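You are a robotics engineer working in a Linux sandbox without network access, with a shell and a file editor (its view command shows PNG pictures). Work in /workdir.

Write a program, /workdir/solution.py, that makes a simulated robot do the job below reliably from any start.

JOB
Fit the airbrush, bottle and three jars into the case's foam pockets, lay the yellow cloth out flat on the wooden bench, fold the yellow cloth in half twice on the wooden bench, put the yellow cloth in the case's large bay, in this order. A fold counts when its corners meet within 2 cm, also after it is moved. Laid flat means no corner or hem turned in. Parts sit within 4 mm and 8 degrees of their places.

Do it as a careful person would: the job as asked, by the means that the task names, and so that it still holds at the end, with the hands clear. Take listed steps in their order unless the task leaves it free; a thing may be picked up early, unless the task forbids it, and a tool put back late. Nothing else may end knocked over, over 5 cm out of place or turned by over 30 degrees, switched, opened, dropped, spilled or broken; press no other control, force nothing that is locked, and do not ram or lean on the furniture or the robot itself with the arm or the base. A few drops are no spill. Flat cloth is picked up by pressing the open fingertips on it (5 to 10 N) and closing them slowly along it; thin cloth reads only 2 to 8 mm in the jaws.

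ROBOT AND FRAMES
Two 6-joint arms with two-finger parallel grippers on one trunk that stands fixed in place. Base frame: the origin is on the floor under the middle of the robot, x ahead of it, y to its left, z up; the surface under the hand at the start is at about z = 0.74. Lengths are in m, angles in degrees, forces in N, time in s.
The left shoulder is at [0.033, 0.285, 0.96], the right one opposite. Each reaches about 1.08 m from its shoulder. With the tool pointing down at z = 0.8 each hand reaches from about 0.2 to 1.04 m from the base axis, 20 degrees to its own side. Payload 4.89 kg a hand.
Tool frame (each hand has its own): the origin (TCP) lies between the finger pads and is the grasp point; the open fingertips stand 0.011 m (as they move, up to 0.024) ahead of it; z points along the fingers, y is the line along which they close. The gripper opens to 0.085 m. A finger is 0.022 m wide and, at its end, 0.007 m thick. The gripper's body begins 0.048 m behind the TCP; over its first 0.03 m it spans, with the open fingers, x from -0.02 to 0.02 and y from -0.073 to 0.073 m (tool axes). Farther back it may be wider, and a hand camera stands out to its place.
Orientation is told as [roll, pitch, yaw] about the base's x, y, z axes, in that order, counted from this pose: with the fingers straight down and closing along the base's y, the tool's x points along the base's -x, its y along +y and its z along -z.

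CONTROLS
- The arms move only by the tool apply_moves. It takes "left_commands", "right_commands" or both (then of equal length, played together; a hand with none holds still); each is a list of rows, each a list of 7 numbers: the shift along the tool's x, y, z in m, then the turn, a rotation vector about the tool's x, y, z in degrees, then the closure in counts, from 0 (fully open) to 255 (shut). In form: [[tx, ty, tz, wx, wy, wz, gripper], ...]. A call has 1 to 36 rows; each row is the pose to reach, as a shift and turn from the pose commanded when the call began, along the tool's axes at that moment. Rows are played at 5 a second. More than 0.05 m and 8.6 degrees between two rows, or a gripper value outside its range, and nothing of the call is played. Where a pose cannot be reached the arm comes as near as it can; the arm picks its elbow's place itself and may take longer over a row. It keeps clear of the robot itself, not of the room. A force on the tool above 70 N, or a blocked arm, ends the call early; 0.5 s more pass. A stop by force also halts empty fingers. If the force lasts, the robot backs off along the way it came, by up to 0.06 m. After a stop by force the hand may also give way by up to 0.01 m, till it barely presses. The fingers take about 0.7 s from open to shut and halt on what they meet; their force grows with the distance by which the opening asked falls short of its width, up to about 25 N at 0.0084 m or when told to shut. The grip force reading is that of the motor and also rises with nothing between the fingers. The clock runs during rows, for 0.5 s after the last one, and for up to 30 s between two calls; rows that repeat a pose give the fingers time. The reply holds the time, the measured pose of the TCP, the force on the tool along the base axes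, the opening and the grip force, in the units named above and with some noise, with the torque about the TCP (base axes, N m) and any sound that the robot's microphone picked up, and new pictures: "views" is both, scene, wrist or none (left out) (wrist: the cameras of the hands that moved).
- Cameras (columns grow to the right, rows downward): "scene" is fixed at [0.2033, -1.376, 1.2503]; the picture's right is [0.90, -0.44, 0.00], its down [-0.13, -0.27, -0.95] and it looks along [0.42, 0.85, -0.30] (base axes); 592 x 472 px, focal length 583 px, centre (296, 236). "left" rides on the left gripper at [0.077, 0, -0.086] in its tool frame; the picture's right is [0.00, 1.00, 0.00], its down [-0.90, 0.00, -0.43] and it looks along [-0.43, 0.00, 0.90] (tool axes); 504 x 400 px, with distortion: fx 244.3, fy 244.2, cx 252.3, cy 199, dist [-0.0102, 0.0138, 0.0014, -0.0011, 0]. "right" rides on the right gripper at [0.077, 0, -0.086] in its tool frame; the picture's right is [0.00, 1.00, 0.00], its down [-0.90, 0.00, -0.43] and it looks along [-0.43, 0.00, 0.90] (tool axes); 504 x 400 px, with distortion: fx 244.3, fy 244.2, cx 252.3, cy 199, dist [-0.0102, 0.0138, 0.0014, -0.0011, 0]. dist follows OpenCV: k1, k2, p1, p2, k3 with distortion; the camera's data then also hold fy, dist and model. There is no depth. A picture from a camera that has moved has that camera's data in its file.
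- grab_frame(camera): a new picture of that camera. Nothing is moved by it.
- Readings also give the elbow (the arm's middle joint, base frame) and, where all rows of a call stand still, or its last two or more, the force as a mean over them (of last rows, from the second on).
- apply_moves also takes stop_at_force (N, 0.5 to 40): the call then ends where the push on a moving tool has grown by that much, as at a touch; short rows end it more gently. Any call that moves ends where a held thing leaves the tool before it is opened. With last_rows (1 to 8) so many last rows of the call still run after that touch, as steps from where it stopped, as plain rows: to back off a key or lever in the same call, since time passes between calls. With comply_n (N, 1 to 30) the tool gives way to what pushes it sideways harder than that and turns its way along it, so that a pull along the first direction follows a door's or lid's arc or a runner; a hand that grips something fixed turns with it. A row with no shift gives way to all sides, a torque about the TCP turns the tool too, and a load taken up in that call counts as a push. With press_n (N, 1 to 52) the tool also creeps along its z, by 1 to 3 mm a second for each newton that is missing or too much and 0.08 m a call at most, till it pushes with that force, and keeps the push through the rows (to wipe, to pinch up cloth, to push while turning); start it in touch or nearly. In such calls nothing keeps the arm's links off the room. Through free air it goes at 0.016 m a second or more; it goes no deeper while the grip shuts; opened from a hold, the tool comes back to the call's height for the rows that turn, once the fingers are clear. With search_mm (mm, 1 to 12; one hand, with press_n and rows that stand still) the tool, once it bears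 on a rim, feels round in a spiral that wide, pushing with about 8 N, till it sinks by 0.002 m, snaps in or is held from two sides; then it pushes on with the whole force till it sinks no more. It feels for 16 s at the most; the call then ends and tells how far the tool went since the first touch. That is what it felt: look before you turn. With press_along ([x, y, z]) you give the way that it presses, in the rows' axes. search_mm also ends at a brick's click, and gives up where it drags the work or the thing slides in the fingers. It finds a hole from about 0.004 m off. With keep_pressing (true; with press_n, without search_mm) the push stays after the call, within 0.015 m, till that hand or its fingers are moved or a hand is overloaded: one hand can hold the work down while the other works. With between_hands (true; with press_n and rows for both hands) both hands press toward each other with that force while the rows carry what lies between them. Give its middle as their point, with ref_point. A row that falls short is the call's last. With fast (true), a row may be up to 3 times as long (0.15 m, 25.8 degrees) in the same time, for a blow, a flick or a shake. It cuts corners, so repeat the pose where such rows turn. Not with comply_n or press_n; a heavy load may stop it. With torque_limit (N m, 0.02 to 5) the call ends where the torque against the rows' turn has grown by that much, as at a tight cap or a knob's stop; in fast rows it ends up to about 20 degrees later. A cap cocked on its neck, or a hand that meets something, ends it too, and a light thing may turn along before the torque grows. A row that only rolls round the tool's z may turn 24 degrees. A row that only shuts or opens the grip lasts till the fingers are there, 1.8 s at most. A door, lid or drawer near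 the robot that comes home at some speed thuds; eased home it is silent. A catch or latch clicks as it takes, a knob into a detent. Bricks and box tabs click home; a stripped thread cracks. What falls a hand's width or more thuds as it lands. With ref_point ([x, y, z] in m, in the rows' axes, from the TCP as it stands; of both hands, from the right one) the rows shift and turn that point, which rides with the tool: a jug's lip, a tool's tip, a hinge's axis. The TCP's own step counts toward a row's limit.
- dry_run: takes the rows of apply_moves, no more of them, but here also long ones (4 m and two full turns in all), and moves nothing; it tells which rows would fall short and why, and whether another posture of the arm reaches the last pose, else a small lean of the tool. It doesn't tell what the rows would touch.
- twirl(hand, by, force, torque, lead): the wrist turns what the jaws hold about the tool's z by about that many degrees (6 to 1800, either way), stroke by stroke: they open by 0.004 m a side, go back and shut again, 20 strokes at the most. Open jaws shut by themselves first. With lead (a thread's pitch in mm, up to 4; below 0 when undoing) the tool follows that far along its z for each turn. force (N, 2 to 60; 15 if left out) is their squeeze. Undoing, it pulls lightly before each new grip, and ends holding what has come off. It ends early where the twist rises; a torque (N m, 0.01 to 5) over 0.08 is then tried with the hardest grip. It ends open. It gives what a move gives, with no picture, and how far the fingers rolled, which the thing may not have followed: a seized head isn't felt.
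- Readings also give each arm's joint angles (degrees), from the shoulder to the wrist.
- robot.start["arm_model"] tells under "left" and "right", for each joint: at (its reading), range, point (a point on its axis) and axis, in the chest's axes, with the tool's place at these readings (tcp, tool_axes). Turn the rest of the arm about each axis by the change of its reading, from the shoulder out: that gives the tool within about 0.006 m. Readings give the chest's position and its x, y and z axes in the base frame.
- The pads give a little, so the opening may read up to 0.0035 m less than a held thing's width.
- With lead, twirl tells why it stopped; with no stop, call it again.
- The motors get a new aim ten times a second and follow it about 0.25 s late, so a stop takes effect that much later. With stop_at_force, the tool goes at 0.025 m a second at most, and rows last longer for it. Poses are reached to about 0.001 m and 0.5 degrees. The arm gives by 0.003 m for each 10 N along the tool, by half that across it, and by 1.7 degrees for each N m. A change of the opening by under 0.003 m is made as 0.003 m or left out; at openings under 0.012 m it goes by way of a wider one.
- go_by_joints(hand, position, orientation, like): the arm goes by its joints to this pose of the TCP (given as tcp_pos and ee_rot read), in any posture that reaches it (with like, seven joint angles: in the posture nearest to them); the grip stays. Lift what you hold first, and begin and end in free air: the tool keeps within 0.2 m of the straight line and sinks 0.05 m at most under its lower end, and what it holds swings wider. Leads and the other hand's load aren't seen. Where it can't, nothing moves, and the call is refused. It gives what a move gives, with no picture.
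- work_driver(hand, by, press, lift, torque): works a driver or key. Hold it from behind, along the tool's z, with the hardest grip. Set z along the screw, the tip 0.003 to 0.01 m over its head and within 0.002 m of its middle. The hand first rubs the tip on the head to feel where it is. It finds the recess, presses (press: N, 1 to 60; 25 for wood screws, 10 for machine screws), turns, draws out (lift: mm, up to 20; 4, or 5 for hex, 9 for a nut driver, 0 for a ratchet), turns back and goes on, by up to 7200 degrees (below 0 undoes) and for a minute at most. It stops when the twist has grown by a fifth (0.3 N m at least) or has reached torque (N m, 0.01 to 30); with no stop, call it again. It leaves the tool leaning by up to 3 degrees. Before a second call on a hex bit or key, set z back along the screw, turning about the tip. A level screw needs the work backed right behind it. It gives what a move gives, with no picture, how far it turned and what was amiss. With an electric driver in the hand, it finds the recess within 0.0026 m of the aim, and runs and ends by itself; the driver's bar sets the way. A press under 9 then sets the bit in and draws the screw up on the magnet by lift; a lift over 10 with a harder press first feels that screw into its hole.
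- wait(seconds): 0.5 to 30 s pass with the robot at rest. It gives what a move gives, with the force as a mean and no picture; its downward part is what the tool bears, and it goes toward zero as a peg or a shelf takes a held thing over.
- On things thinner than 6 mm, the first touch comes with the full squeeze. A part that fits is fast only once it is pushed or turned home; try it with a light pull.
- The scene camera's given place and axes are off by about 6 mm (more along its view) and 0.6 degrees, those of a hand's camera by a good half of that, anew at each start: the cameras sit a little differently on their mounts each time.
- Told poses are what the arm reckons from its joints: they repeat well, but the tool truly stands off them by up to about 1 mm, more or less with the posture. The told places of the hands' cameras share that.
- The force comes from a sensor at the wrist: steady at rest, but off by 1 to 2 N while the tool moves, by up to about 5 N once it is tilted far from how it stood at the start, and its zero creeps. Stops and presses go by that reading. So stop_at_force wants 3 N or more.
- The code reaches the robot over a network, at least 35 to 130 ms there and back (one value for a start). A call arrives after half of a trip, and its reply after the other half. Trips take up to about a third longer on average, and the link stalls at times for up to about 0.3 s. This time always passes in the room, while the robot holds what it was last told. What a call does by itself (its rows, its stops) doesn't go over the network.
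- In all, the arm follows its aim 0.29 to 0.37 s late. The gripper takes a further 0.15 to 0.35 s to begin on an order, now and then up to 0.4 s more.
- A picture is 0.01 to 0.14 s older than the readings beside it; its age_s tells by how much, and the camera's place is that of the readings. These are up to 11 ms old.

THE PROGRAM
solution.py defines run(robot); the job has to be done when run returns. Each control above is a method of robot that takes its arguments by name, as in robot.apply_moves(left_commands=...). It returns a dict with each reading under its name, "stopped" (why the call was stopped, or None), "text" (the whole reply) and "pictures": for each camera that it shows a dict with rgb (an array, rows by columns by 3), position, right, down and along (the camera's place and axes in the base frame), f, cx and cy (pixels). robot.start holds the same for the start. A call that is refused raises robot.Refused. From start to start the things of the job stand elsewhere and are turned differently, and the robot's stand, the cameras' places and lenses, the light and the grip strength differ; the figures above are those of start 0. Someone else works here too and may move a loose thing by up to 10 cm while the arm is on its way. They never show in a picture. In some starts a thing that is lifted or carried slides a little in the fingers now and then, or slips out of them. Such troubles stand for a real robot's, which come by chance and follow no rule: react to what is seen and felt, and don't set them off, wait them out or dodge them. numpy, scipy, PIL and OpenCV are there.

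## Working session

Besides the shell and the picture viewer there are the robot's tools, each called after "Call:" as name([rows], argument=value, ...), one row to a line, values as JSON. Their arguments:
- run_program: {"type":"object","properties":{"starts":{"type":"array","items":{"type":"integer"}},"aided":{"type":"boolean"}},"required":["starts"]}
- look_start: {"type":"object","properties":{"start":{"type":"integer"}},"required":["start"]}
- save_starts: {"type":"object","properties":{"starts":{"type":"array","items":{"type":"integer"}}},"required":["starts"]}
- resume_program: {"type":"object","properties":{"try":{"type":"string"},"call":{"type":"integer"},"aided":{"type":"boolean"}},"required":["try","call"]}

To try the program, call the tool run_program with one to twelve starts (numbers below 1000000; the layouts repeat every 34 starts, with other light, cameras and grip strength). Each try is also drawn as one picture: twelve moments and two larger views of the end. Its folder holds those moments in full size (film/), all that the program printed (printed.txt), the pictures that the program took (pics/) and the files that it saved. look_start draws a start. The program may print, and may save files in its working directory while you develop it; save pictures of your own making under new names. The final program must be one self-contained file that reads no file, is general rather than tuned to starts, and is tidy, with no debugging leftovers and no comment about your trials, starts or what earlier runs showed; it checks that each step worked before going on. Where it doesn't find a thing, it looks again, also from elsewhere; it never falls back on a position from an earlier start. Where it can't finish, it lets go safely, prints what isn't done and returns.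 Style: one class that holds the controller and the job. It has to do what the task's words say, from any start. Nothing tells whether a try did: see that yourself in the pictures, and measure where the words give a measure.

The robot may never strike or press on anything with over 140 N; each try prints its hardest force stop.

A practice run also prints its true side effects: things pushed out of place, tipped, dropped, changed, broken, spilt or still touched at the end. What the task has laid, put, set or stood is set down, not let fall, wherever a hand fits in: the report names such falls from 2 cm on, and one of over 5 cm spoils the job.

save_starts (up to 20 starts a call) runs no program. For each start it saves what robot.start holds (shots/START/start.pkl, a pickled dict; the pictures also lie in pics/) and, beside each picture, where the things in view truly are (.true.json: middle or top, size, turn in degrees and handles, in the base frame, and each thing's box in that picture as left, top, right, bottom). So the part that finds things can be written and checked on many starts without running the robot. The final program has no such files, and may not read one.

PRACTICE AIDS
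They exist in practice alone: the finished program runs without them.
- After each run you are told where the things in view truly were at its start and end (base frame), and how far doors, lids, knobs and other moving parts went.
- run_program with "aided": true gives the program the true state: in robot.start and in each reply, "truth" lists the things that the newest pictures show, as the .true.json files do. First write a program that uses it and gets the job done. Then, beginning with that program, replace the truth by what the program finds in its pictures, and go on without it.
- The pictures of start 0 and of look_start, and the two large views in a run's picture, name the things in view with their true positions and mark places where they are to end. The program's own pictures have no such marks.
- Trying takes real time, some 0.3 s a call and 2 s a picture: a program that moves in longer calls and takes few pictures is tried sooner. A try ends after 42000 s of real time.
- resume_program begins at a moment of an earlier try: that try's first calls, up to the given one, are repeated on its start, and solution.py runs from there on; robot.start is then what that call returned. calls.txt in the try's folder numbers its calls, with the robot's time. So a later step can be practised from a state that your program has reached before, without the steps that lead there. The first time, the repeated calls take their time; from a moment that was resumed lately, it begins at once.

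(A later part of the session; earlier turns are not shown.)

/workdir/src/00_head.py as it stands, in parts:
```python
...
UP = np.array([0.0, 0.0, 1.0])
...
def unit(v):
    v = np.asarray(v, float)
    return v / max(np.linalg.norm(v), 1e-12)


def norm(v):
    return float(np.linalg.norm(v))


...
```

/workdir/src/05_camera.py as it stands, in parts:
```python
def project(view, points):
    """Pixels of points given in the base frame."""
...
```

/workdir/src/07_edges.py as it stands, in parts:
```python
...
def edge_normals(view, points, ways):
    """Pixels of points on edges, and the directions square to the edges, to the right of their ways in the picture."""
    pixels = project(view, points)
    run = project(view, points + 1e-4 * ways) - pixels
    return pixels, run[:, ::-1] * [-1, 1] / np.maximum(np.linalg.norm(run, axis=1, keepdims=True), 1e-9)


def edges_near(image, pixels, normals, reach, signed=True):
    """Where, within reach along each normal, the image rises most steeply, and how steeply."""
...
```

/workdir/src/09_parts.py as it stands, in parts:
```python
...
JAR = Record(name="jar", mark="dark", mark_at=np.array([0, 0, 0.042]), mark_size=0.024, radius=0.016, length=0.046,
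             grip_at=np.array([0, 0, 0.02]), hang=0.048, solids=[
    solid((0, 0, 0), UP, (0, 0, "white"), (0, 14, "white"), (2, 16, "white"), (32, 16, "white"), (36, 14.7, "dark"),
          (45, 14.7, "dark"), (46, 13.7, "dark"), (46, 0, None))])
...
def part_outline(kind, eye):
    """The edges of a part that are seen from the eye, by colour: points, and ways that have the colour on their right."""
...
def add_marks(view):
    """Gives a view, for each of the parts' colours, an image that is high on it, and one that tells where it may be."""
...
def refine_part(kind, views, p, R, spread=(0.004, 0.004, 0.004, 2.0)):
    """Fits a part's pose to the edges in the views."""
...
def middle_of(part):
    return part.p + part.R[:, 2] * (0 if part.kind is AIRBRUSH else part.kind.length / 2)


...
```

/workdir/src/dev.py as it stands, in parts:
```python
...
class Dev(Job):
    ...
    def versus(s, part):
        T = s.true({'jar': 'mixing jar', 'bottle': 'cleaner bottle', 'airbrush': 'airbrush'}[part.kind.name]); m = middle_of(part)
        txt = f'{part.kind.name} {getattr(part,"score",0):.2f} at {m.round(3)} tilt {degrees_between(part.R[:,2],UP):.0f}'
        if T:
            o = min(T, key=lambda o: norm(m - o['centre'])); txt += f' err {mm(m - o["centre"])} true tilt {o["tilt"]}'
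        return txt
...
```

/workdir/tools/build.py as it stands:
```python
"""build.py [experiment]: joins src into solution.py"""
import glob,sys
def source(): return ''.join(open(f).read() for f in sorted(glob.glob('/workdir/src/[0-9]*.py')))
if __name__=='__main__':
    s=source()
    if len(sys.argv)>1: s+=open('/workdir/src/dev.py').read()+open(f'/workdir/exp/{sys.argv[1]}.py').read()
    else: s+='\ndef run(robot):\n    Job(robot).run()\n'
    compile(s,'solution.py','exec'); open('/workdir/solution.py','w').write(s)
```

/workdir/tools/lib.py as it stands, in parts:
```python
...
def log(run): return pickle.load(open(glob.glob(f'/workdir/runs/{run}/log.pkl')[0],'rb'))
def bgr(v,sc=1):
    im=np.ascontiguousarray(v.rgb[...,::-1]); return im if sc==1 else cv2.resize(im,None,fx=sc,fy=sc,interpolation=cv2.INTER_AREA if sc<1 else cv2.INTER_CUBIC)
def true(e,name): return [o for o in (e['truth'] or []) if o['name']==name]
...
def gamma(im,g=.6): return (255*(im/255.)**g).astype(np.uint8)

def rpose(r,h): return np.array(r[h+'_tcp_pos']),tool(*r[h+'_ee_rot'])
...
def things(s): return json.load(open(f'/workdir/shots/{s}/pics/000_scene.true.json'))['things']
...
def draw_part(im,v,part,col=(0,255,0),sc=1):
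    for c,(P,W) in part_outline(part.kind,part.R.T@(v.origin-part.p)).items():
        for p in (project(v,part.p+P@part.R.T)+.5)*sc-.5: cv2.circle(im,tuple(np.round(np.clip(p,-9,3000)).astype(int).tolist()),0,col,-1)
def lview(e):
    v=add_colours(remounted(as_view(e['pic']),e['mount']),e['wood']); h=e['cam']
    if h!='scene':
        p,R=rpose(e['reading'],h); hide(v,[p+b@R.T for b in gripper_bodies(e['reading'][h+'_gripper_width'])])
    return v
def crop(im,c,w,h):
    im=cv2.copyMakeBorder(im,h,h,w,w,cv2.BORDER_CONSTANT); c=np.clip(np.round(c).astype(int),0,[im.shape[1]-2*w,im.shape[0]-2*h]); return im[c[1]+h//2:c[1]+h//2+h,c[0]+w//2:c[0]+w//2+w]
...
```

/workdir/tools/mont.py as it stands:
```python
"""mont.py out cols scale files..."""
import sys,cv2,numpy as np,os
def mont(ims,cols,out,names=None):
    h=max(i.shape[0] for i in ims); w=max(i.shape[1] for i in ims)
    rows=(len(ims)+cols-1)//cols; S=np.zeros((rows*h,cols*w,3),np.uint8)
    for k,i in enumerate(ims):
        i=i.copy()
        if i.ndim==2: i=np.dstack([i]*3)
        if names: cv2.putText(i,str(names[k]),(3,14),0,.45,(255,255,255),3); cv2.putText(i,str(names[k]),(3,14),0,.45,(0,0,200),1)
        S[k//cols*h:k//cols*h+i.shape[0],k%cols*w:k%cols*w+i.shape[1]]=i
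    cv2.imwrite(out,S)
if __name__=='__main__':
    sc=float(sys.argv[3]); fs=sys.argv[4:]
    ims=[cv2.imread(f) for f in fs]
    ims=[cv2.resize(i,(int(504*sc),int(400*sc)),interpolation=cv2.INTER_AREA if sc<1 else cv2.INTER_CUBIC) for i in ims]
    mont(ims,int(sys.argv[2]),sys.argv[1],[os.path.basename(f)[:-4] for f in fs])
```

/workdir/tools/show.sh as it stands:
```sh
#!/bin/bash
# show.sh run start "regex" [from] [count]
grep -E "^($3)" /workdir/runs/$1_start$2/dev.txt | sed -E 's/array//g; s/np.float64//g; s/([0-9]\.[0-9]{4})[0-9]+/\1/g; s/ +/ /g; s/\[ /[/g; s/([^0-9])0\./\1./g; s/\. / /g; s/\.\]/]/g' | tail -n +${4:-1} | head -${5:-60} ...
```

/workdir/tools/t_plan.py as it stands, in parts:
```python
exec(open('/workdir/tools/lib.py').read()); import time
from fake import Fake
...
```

View /workdir/v/a.png

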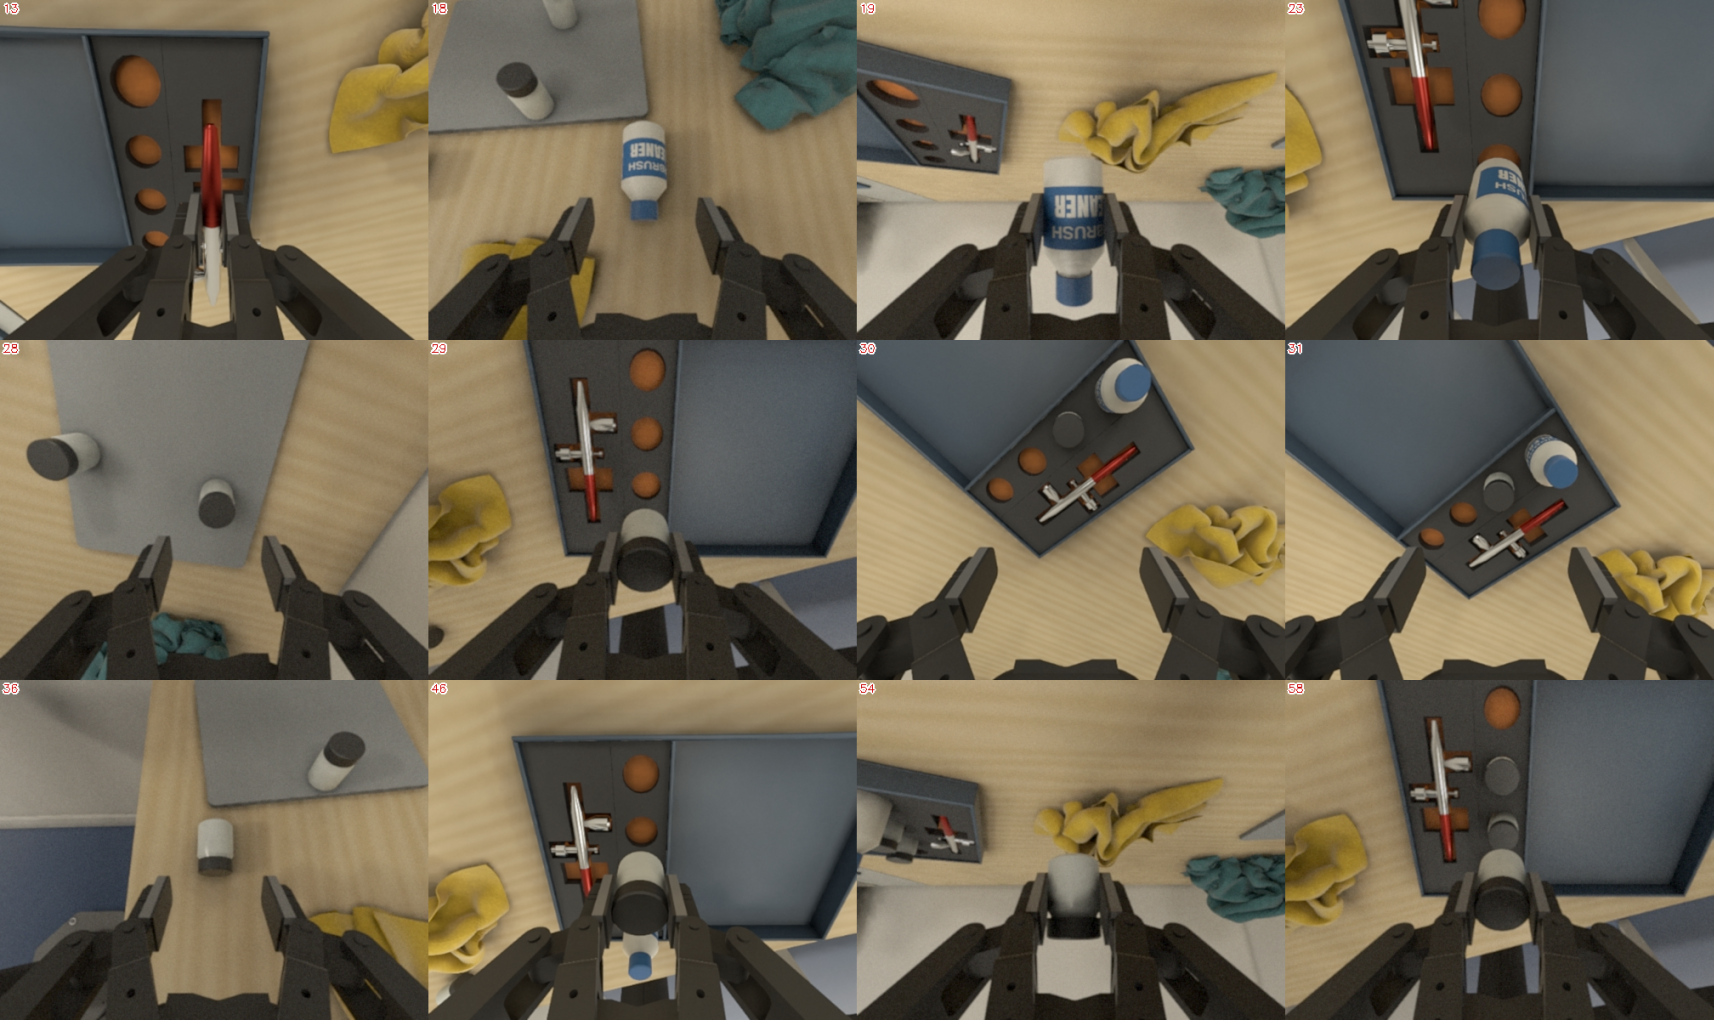

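```bash
cd /workdir && echo "== 7"; W=130 tools/show.sh 010 7 "CASE|TAKE|HELD|LOWER|SITS" 1 44; echo "== 5"; W=70 tools/show.sh 010 5 "CASE" | uniq -w 12 | head -14; grep -h "stopped" runs/010_start7/dev.txt | grep -v "touch\|push on" | cut -c1-200 | head -5
```

```text
== 7
CASE [.6854 -.1955 174.7186] .62 [.4 -1.5] -.3
TAKE airbrush .84 at [.579 .435 .755] tilt 0 err [-.1 .4  ] true tilt 2 left slant 0 gap .011
HELD airbrush .87 at [.704 -.067 .842] tilt 0 err [2.4 .9 -.7] true tilt 2 slid [-2.2 .4 .2] .2
CASE [.6857 -.1934 174.9072] .63 [.7 .6] -.1
LOWER -2.0 [.1 -.2 .8]
CASE [.6852 -.1954 174.8284] .54 [.2 -.4] -.2
SITS 0 True airbrush .84 at [.702 -.067 .758] tilt 1 err [1.6 -.8 -1.2] true tilt 2 off [-.3 -.1 -2.7]
TAKE bottle .80 at [.834 .343 .76 ] tilt 90 err [-.3 1.4 -.5] true tilt 90 left slant 110 gap .009
HELD bottle .20 at [.543 .108 .881] tilt 90 err [.2 - .6] true tilt 90 slid [-.3 -1 -.2] 1.8
LOWER .7 [.6 -.5 .9]
TAKE bottle .63 at [.544 .107 .76 ] tilt 90 err [.5 -.2 -.5] true tilt 90 right slant 45 gap .026
HELD bottle .43 at [.527 .052 .889] tilt 0 err [2.2 2 1.1] true tilt 0 slid [-2.8 -.7 1.9] .1
LOWER 1.0 [2.2 -.8 .7]
TAKE bottle .77 at [.522 .049 .782] tilt 0 err [-.6 .9  ] true tilt 0 right slant 0 gap .050
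HELD bottle .55 at [.607 -.121 .832] tilt 1 err [-.2 -1.3 -2 ] true tilt 0 slid [.1 1.1 3 ] 1.1
CASE [.6861 -.1953 175.0341] .54 [1.1 -.3] .0
LOWER 5.7 [-1.2 -.2 -.8]
CASE [.686 -.1958 174.1303] .63 [1 -.8] .1
SITS 1 True bottle .75 at [.609 -.12 .796] tilt 1 err [.9 -1.4 2.3] true tilt 0 off [-.6 -.5 .8]
TAKE jar .64 at [.658 .376 .771] tilt 0 err [-.7 .6  ] true tilt 0 left slant 0 gap .075
HELD jar .53 at [.667 -.128 .88 ] tilt 1 err [-.1 -.3 -1.3] true tilt 0 slid [-1.1 .5 1.2] 1.1
CASE [.687 -.1948 174.5454] .55 [2 .2] .5
LOWER 7.4 [ -.7 -.7]
CASE [.685 -.1961 172.7918] .53 [ -1.1] -.2
TAKE jar .65 at [.685 .525 .771] tilt 0 err [-.9 .5  ] true tilt 0 left slant 0 gap .016
HELD jar .69 at [.671 -.128 .88 ] tilt 1 err [.4 -.3 -1.8] true tilt 0 slid [-.9 .5 1 ] 1.2
CASE [.687 -.1944 173.3114] .47 [2 .6] .3
LOWER 22.1 [.1 -.1 2.5]
HELD jar .27 at [.659 -.124 .879] tilt 0 err [-11.2 2.8 -18.6] true tilt 1 slid [-12.1 -.8 -4 ] .0
CASE [.687 -.1942 173.2114] .46 [2 .8] .2
LOWER 25.7 [.2 -.2 1.9]
HELD jar .44 at [.67 -.126 .883] tilt 0 err [-11.6 2.1 -16.3] true tilt 2 slid [-.6 .3 -2.7] .1
CASE [.6804 -.1935 172.9507] .47 [1.4 .5] -.0
LOWER 28.5 [.9 -.3 2.3]
HELD jar .42 at [.537 .049 .883] tilt 0 err [11.3 -.7 -16.4] true tilt 2 slid [-12.8 -1 -5.1] .3
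LOWER -3.8 [ .4 .6]
CASE [.6738 -.1959 172.7675] .38 [-.2 -1.9] -.2
TAKE jar .53 at [.511 .051 .763] tilt 0 err [-1.1 -.1  ] true tilt 0 left slant 0 gap .075
HELD jar .70 at [.659 -.128 .882] tilt 0 err [1.8 -.3 1.6] true tilt 0 slid [.6 .4 -1.5] .2
CASE [.6755 -.1943 173.2375] .48 [1.5 -.3] .2
LOWER 25.3 [.2 -.2 2.1]
HELD jar .39 at [.647 -.123 .883] tilt 0 err [-10.4 1.8 -14.5] true tilt 1 slid [-13.1 -.5 -4.9] .2
CASE [.6753 -.1951 173.3287] .5 [2.3 -.1] .3
LOWER 29.7 [1.7 .2 3.9]
== 5
CASE [.6528 -.1561 205.0649] .54 [1.8 1.9] .1
CASE [.6508 -.1588 -155.2089] .69 [-.2 -.8] -.2
CASE [.6516 -.1579 -154.9889] .6 [.6 .1] .0
CASE [.653 -.157 -154.786] .44 [2 1] .2
CASE [.6519 -.1578 -155.0406] .51 [.9 .2] -.0
CASE [.6529 -.1575 -154.8207] .41 [1.9 .5] .2
CASE [.6527 -.157 -154.5415] .22 [1.7 1 ] .5
CASE [.652 -.1558 205.0557] .43 [1 2.2] .1
CASE [.6533 -.1633 -152.3391] .06 [16.3 28.7] 1.7
CASE [.6389 -.1902 205.8005] .46 [1.9 1.8] -.2
CASE [.6376 -.1918 -154.0707] .49 [.6 .2] -.1
CASE [.6369 -.1904 -154.2354] .36 [.9 -.4] -.2
CASE [.6363 -.1888 -154.5062] .33 [.3 .2] .5
CASE [.6373 -.188 -154.8028] .41 [1.3 1 ] .2
   [44 79/192] l [0.6783, -0.0634, 0.7777] [0.2, 0.1, -5.1] w=0.0129 F=[0.1, -0.2, 0.8] lee 0.036 stopped in row 13 (left hand): the force on the tool changed by as muc
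   [72 127/284] l [0.5483, 0.0969, 0.7719] [-0.2, -20.2, 120.0] w=0.0377 F=[0.6, -0.5, 0.9] lee 0.029 stopped in row 14 (left hand): the force on the tool changed by as muc
   [94 168/360] r [0.5182, 0.0388, 0.7854] [-0.1, -45.0, 60.3] w=0.0366 F=[2.2, -0.8, 0.7] lee 0.019 stopped in row 15 (right hand): the force on the tool changed by as mu
   [115 208/448] r [0.6081, -0.1193, 0.8207] [-0.3, 0.1, 174.8] w=0.0377 F=[-1.2, -0.2, -0.8] lee 0.072 stopped in row 8 (right hand): the force on the tool changed by as muc
   [145 275/627] l [0.6705, -0.1262, 0.8051] [0.1, 0.0, 174.3] w=0.0314 F=[0.0, -0.7, -0.7] lee 0.054 stopped in row 8 (left hand): the force on the tool changed by as much
```

```bash
cd /workdir && echo "== 2"; W=135 tools/show.sh 010 2 "TAKE|HELD|LOWER|SITS" 1 36; echo; grep -B3 -A3 "LOWER 5.0" runs/010_start0/dev.txt | head -8 | cut -c1-220
```

```text
== 2
TAKE airbrush .76 at [.329 .293 .755] tilt 0 err [-.3 -.9  ] true tilt 10 left slant 0 gap .011
HELD airbrush .51 at [.679 .012 .836] tilt 1 err [-.1 3.5 -4.5] true tilt 10 slid [-3.5 .7 4 ] .1
LOWER -3.7 [.7 -.3 1 ]
TAKE airbrush .77 at [.681 .009 .747] tilt 0 err [1 2.1  ] true tilt 2 right slant 0 gap .011
HELD airbrush .69 at [.442 -.13 .828] tilt 0 err [-9.3 1.2 -14.4] true tilt 2 slid [-7.5 -1.9 14.2] .2
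LOWER -3.9 [-.6  .7]
SITS 0 True airbrush .65 at [.454 -.127 .76 ] tilt 0 err [-4.6 2 -8.7] true tilt 11 off [2.9 .1 -.2]
TAKE bottle .71 at [.544 .227 .76 ] tilt 90 err [-.5 -1.2 .5] true tilt 90 left slant 45 gap .026
HELD bottle .37 at [.683 .015 .89 ] tilt 0 err [1.7 1 2.5] true tilt 3 slid [-3.8 -.5 3 ] .4
LOWER 8.3 [2.8  .3]
TAKE bottle .78 at [.674 .001 .782] tilt 0 err [.1 -.5  ] true tilt 0 right slant 0 gap .091
HELD bottle .33 at [.368 -.194 .877] tilt 0 err [.3 1.4 1.5] true tilt 0 slid [.4 -1.6 -2.2] .2
LOWER .4 [.2 .2 .3]
SITS 1 True bottle .74 at [.367 -.195 .796] tilt 1 err [1 2.7 2.3] true tilt 0 off [-.3 .3 .8]
TAKE jar .72 at [.614 .396 .756] tilt 90 err [.4 -.7  ] true tilt 90 left slant 110 gap .007
HELD jar .29 at [.386 .01 .865] tilt 90 err [8.5 1.1 3.2] true tilt 90 slid [6.7 -.6 -5.3] 1.1
LOWER 2.8 [1.7 -.2 -.4]
TAKE jar .67 at [.369 .009 .756] tilt 90 err [.3 -.2  ] true tilt 90 right slant 65 gap .006
HELD jar .45 at [.66 -.073 .879] tilt 0 err [-.9 -3.7 4.6] true tilt 1 slid [3.2 -.5 -4.9] .1
LOWER 4.9 [.1 .8 .8]
TAKE jar .42 at [.66 -.067 .763] tilt 0 err [-1.3 .3  ] true tilt 0 left slant 0 gap .068
HELD jar .50 at [.427 -.193 .881] tilt 1 err [.9 1 2.2] true tilt 0 slid [.4 -.7 -1.5] .5
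LOWER 10.2 [2.4 -1.1 -.3]
TAKE jar .54 at [.561 .483 .771] tilt 0 err [-.2 -.4  ] true tilt 0 left slant 0 gap .016
TAKE jar .65 at [.481 .525 .756] tilt 90 err [.3 -1.3  ] true tilt 90 left slant 110 gap .025
HELD jar .39 at [.38 .01 .863] tilt 90 err [1.9 .7 1.2] true tilt 89 slid [1.4 -.9 -1.3] .1
LOWER .9 [1.5 -.3 -.1]
TAKE jar .66 at [.375 .009 .756] tilt 90 err [ -.6  ] true tilt 90 right slant 65 gap .007
HELD jar .49 at [.678 .009 .88 ] tilt 0 err [-.8 -2.7 4.5] true tilt 1 slid [3.5 -.6 -3.8] .2
LOWER 4.5 [-.1 .9 1.1]
TAKE jar .42 at [.68 .013 .763] tilt 0 err [-1.3 -.1  ] true tilt 0 right slant 0 gap .075
HELD jar .81 at [.423 -.195 .881] tilt 1 err [- -.4 1.3] true tilt 0 slid [-.4 -.1 -2 ] .5
LOWER 25.0 [.5 .1 2.5]
HELD jar .43 at [.435 -.195 .884] tilt 0 err [11.6 .2 -15.1] true tilt 1 slid [-12.4 -.5 -4.6] .1
LOWER 28.9 [.5 .7 2.8]
HELD jar .42 at [.428 -.194 .885] tilt 0 err [12.4 .4 -15.6] true tilt 1 slid [-.4 .5 -.5] .1

CASE [  0.6117  -0.2961 159.4206] 0.64 [-0.3  0.9] 0.4
   [42 75/179] r [0.639, -0.1683, 0.7977] [0.2, -0.2, -20.9] w=0.0127 F=[0.1, -0.2, -0.5] lee 0.058 
   [43 78/184] r [0.6388, -0.1682, 0.7867] [0.2, -0.6, -20.8] w=0.0127 F=[0.7, -0.1, -0.5] lee 0.038 stopped in row 10 (right hand): the force on the tool changed by as mu
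LOWER 5.0 [ 0.7 -0.1 -0.5]
   [44 83/196] r [0.6411, -0.1676, 0.7764] [-0.1, -0.2, -20.9] w=0.0127 F=[0.2, 0.3, 1.3] lee 0.047 stopped in row 3 (right hand): it sank and bears again, or is held fro
   [45 85/199] r [0.6411, -0.1677, 0.7764] [0.0, -0.2, -20.9] w=0.026 F=[0.5, -0.4, 0.3] lee 0.037 
   [47 88/203] r [0.6409, -0.1677, 0.8417] [-0.1, -0.2, -20.8] w=0.0267 F=[0.2, 0.0, -0.2] lee 0.043 
--
```

```bash
cd /workdir && rm -f v/a.png; cat > /tmp/a.py <<'E'
exec(open('/workdir/tools/lib.py').read())
ims=[]; rows={}
for s in (0,2,5,7):
    L=log(f'010_start{s}'); n=0
    for i,e in enumerate(L[:140]):
        if e['cam']=='scene' or e['tag'] not in('look take','look bring'): continue
        p,R=rpose(e['reading'],e['cam'])
        for o in true(e,'mixing jar'):
            c=np.array(o['centre'])
            if o['tilt']>1 or norm((c-p)[:2])>.004 or abs(o['centre'][2]-.776)<.003 : continue
            v=add_marks(lview(e)); part=refine_part(JAR,[v],c-.023*UP,np.eye(3),spread=(.003,.003,1e-5,1e-3))
            for col,(P,W) in part_outline(JAR,part.R.T@(v.origin-part.p)).items():
                Q=part.p+P@part.R.T; px,nm=edge_normals(v,Q,W@part.R.T); t,st=edges_near(v.marks[col][0],px,nm,4); d=((t-px)*nm).sum(1)*np.linalg.norm(Q-v.origin,axis=1)/v.fx*1e3
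                side=(Q-part.p)@unit((v.origin-part.p)*[1,1,0])
                for k in range(len(P)):
                    if st[k]>.06: rows.setdefault((col,int(round(P[k,2]*1e3)) if abs(W[k,2])<.1 else 'side','near' if side[k]>.007 else 'far' if side[k]<-.007 else 'mid'),[]).append(d[k])
            if n<2:
                im=gamma(bgr(v,4),.6); draw_part(im,v,part,sc=4); ims.append(crop(im,project(v,middle_of(part))*4,400,460)); n+=1
    del L
for k in sorted(rows,key=str): print(k,len(rows[k]),'inward mm %.2f'%np.median(rows[k]))
mont(ims,4,'v/a.png'); print([o for o in things(0) if o['name']=='mixing jar'][1])
E
python3 /tmp/a.py
```

```text
(np.str_('dark'), 'side', 'mid') 183 inward mm -0.20
(np.str_('dark'), 36, 'mid') 68 inward mm 0.10
(np.str_('dark'), 36, 'near') 573 inward mm -0.04
(np.str_('dark'), 45, 'far') 327 inward mm -1.40
(np.str_('dark'), 45, 'mid') 136 inward mm -0.83
(np.str_('dark'), 46, 'far') 164 inward mm -1.17
(np.str_('white'), 'side', 'mid') 647 inward mm 0.04
(np.str_('white'), 2, 'mid') 122 inward mm 0.25
(np.str_('white'), 2, 'near') 695 inward mm 0.67
(np.str_('white'), 32, 'mid') 17 inward mm -0.56
(np.str_('white'), 36, 'mid') 186 inward mm 0.57
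(np.str_('white'), 36, 'near') 578 inward mm 0.05
{'name': 'mixing jar', 'centre': [0.593, 0.311, 0.771], 'size': [0.032, 0.032, 0.046], 'yaw': -160.0, 'tilt': 0, 'foot_top_z': [0.748, 0.794], 'box': [156, 204, 168, 221]}
```

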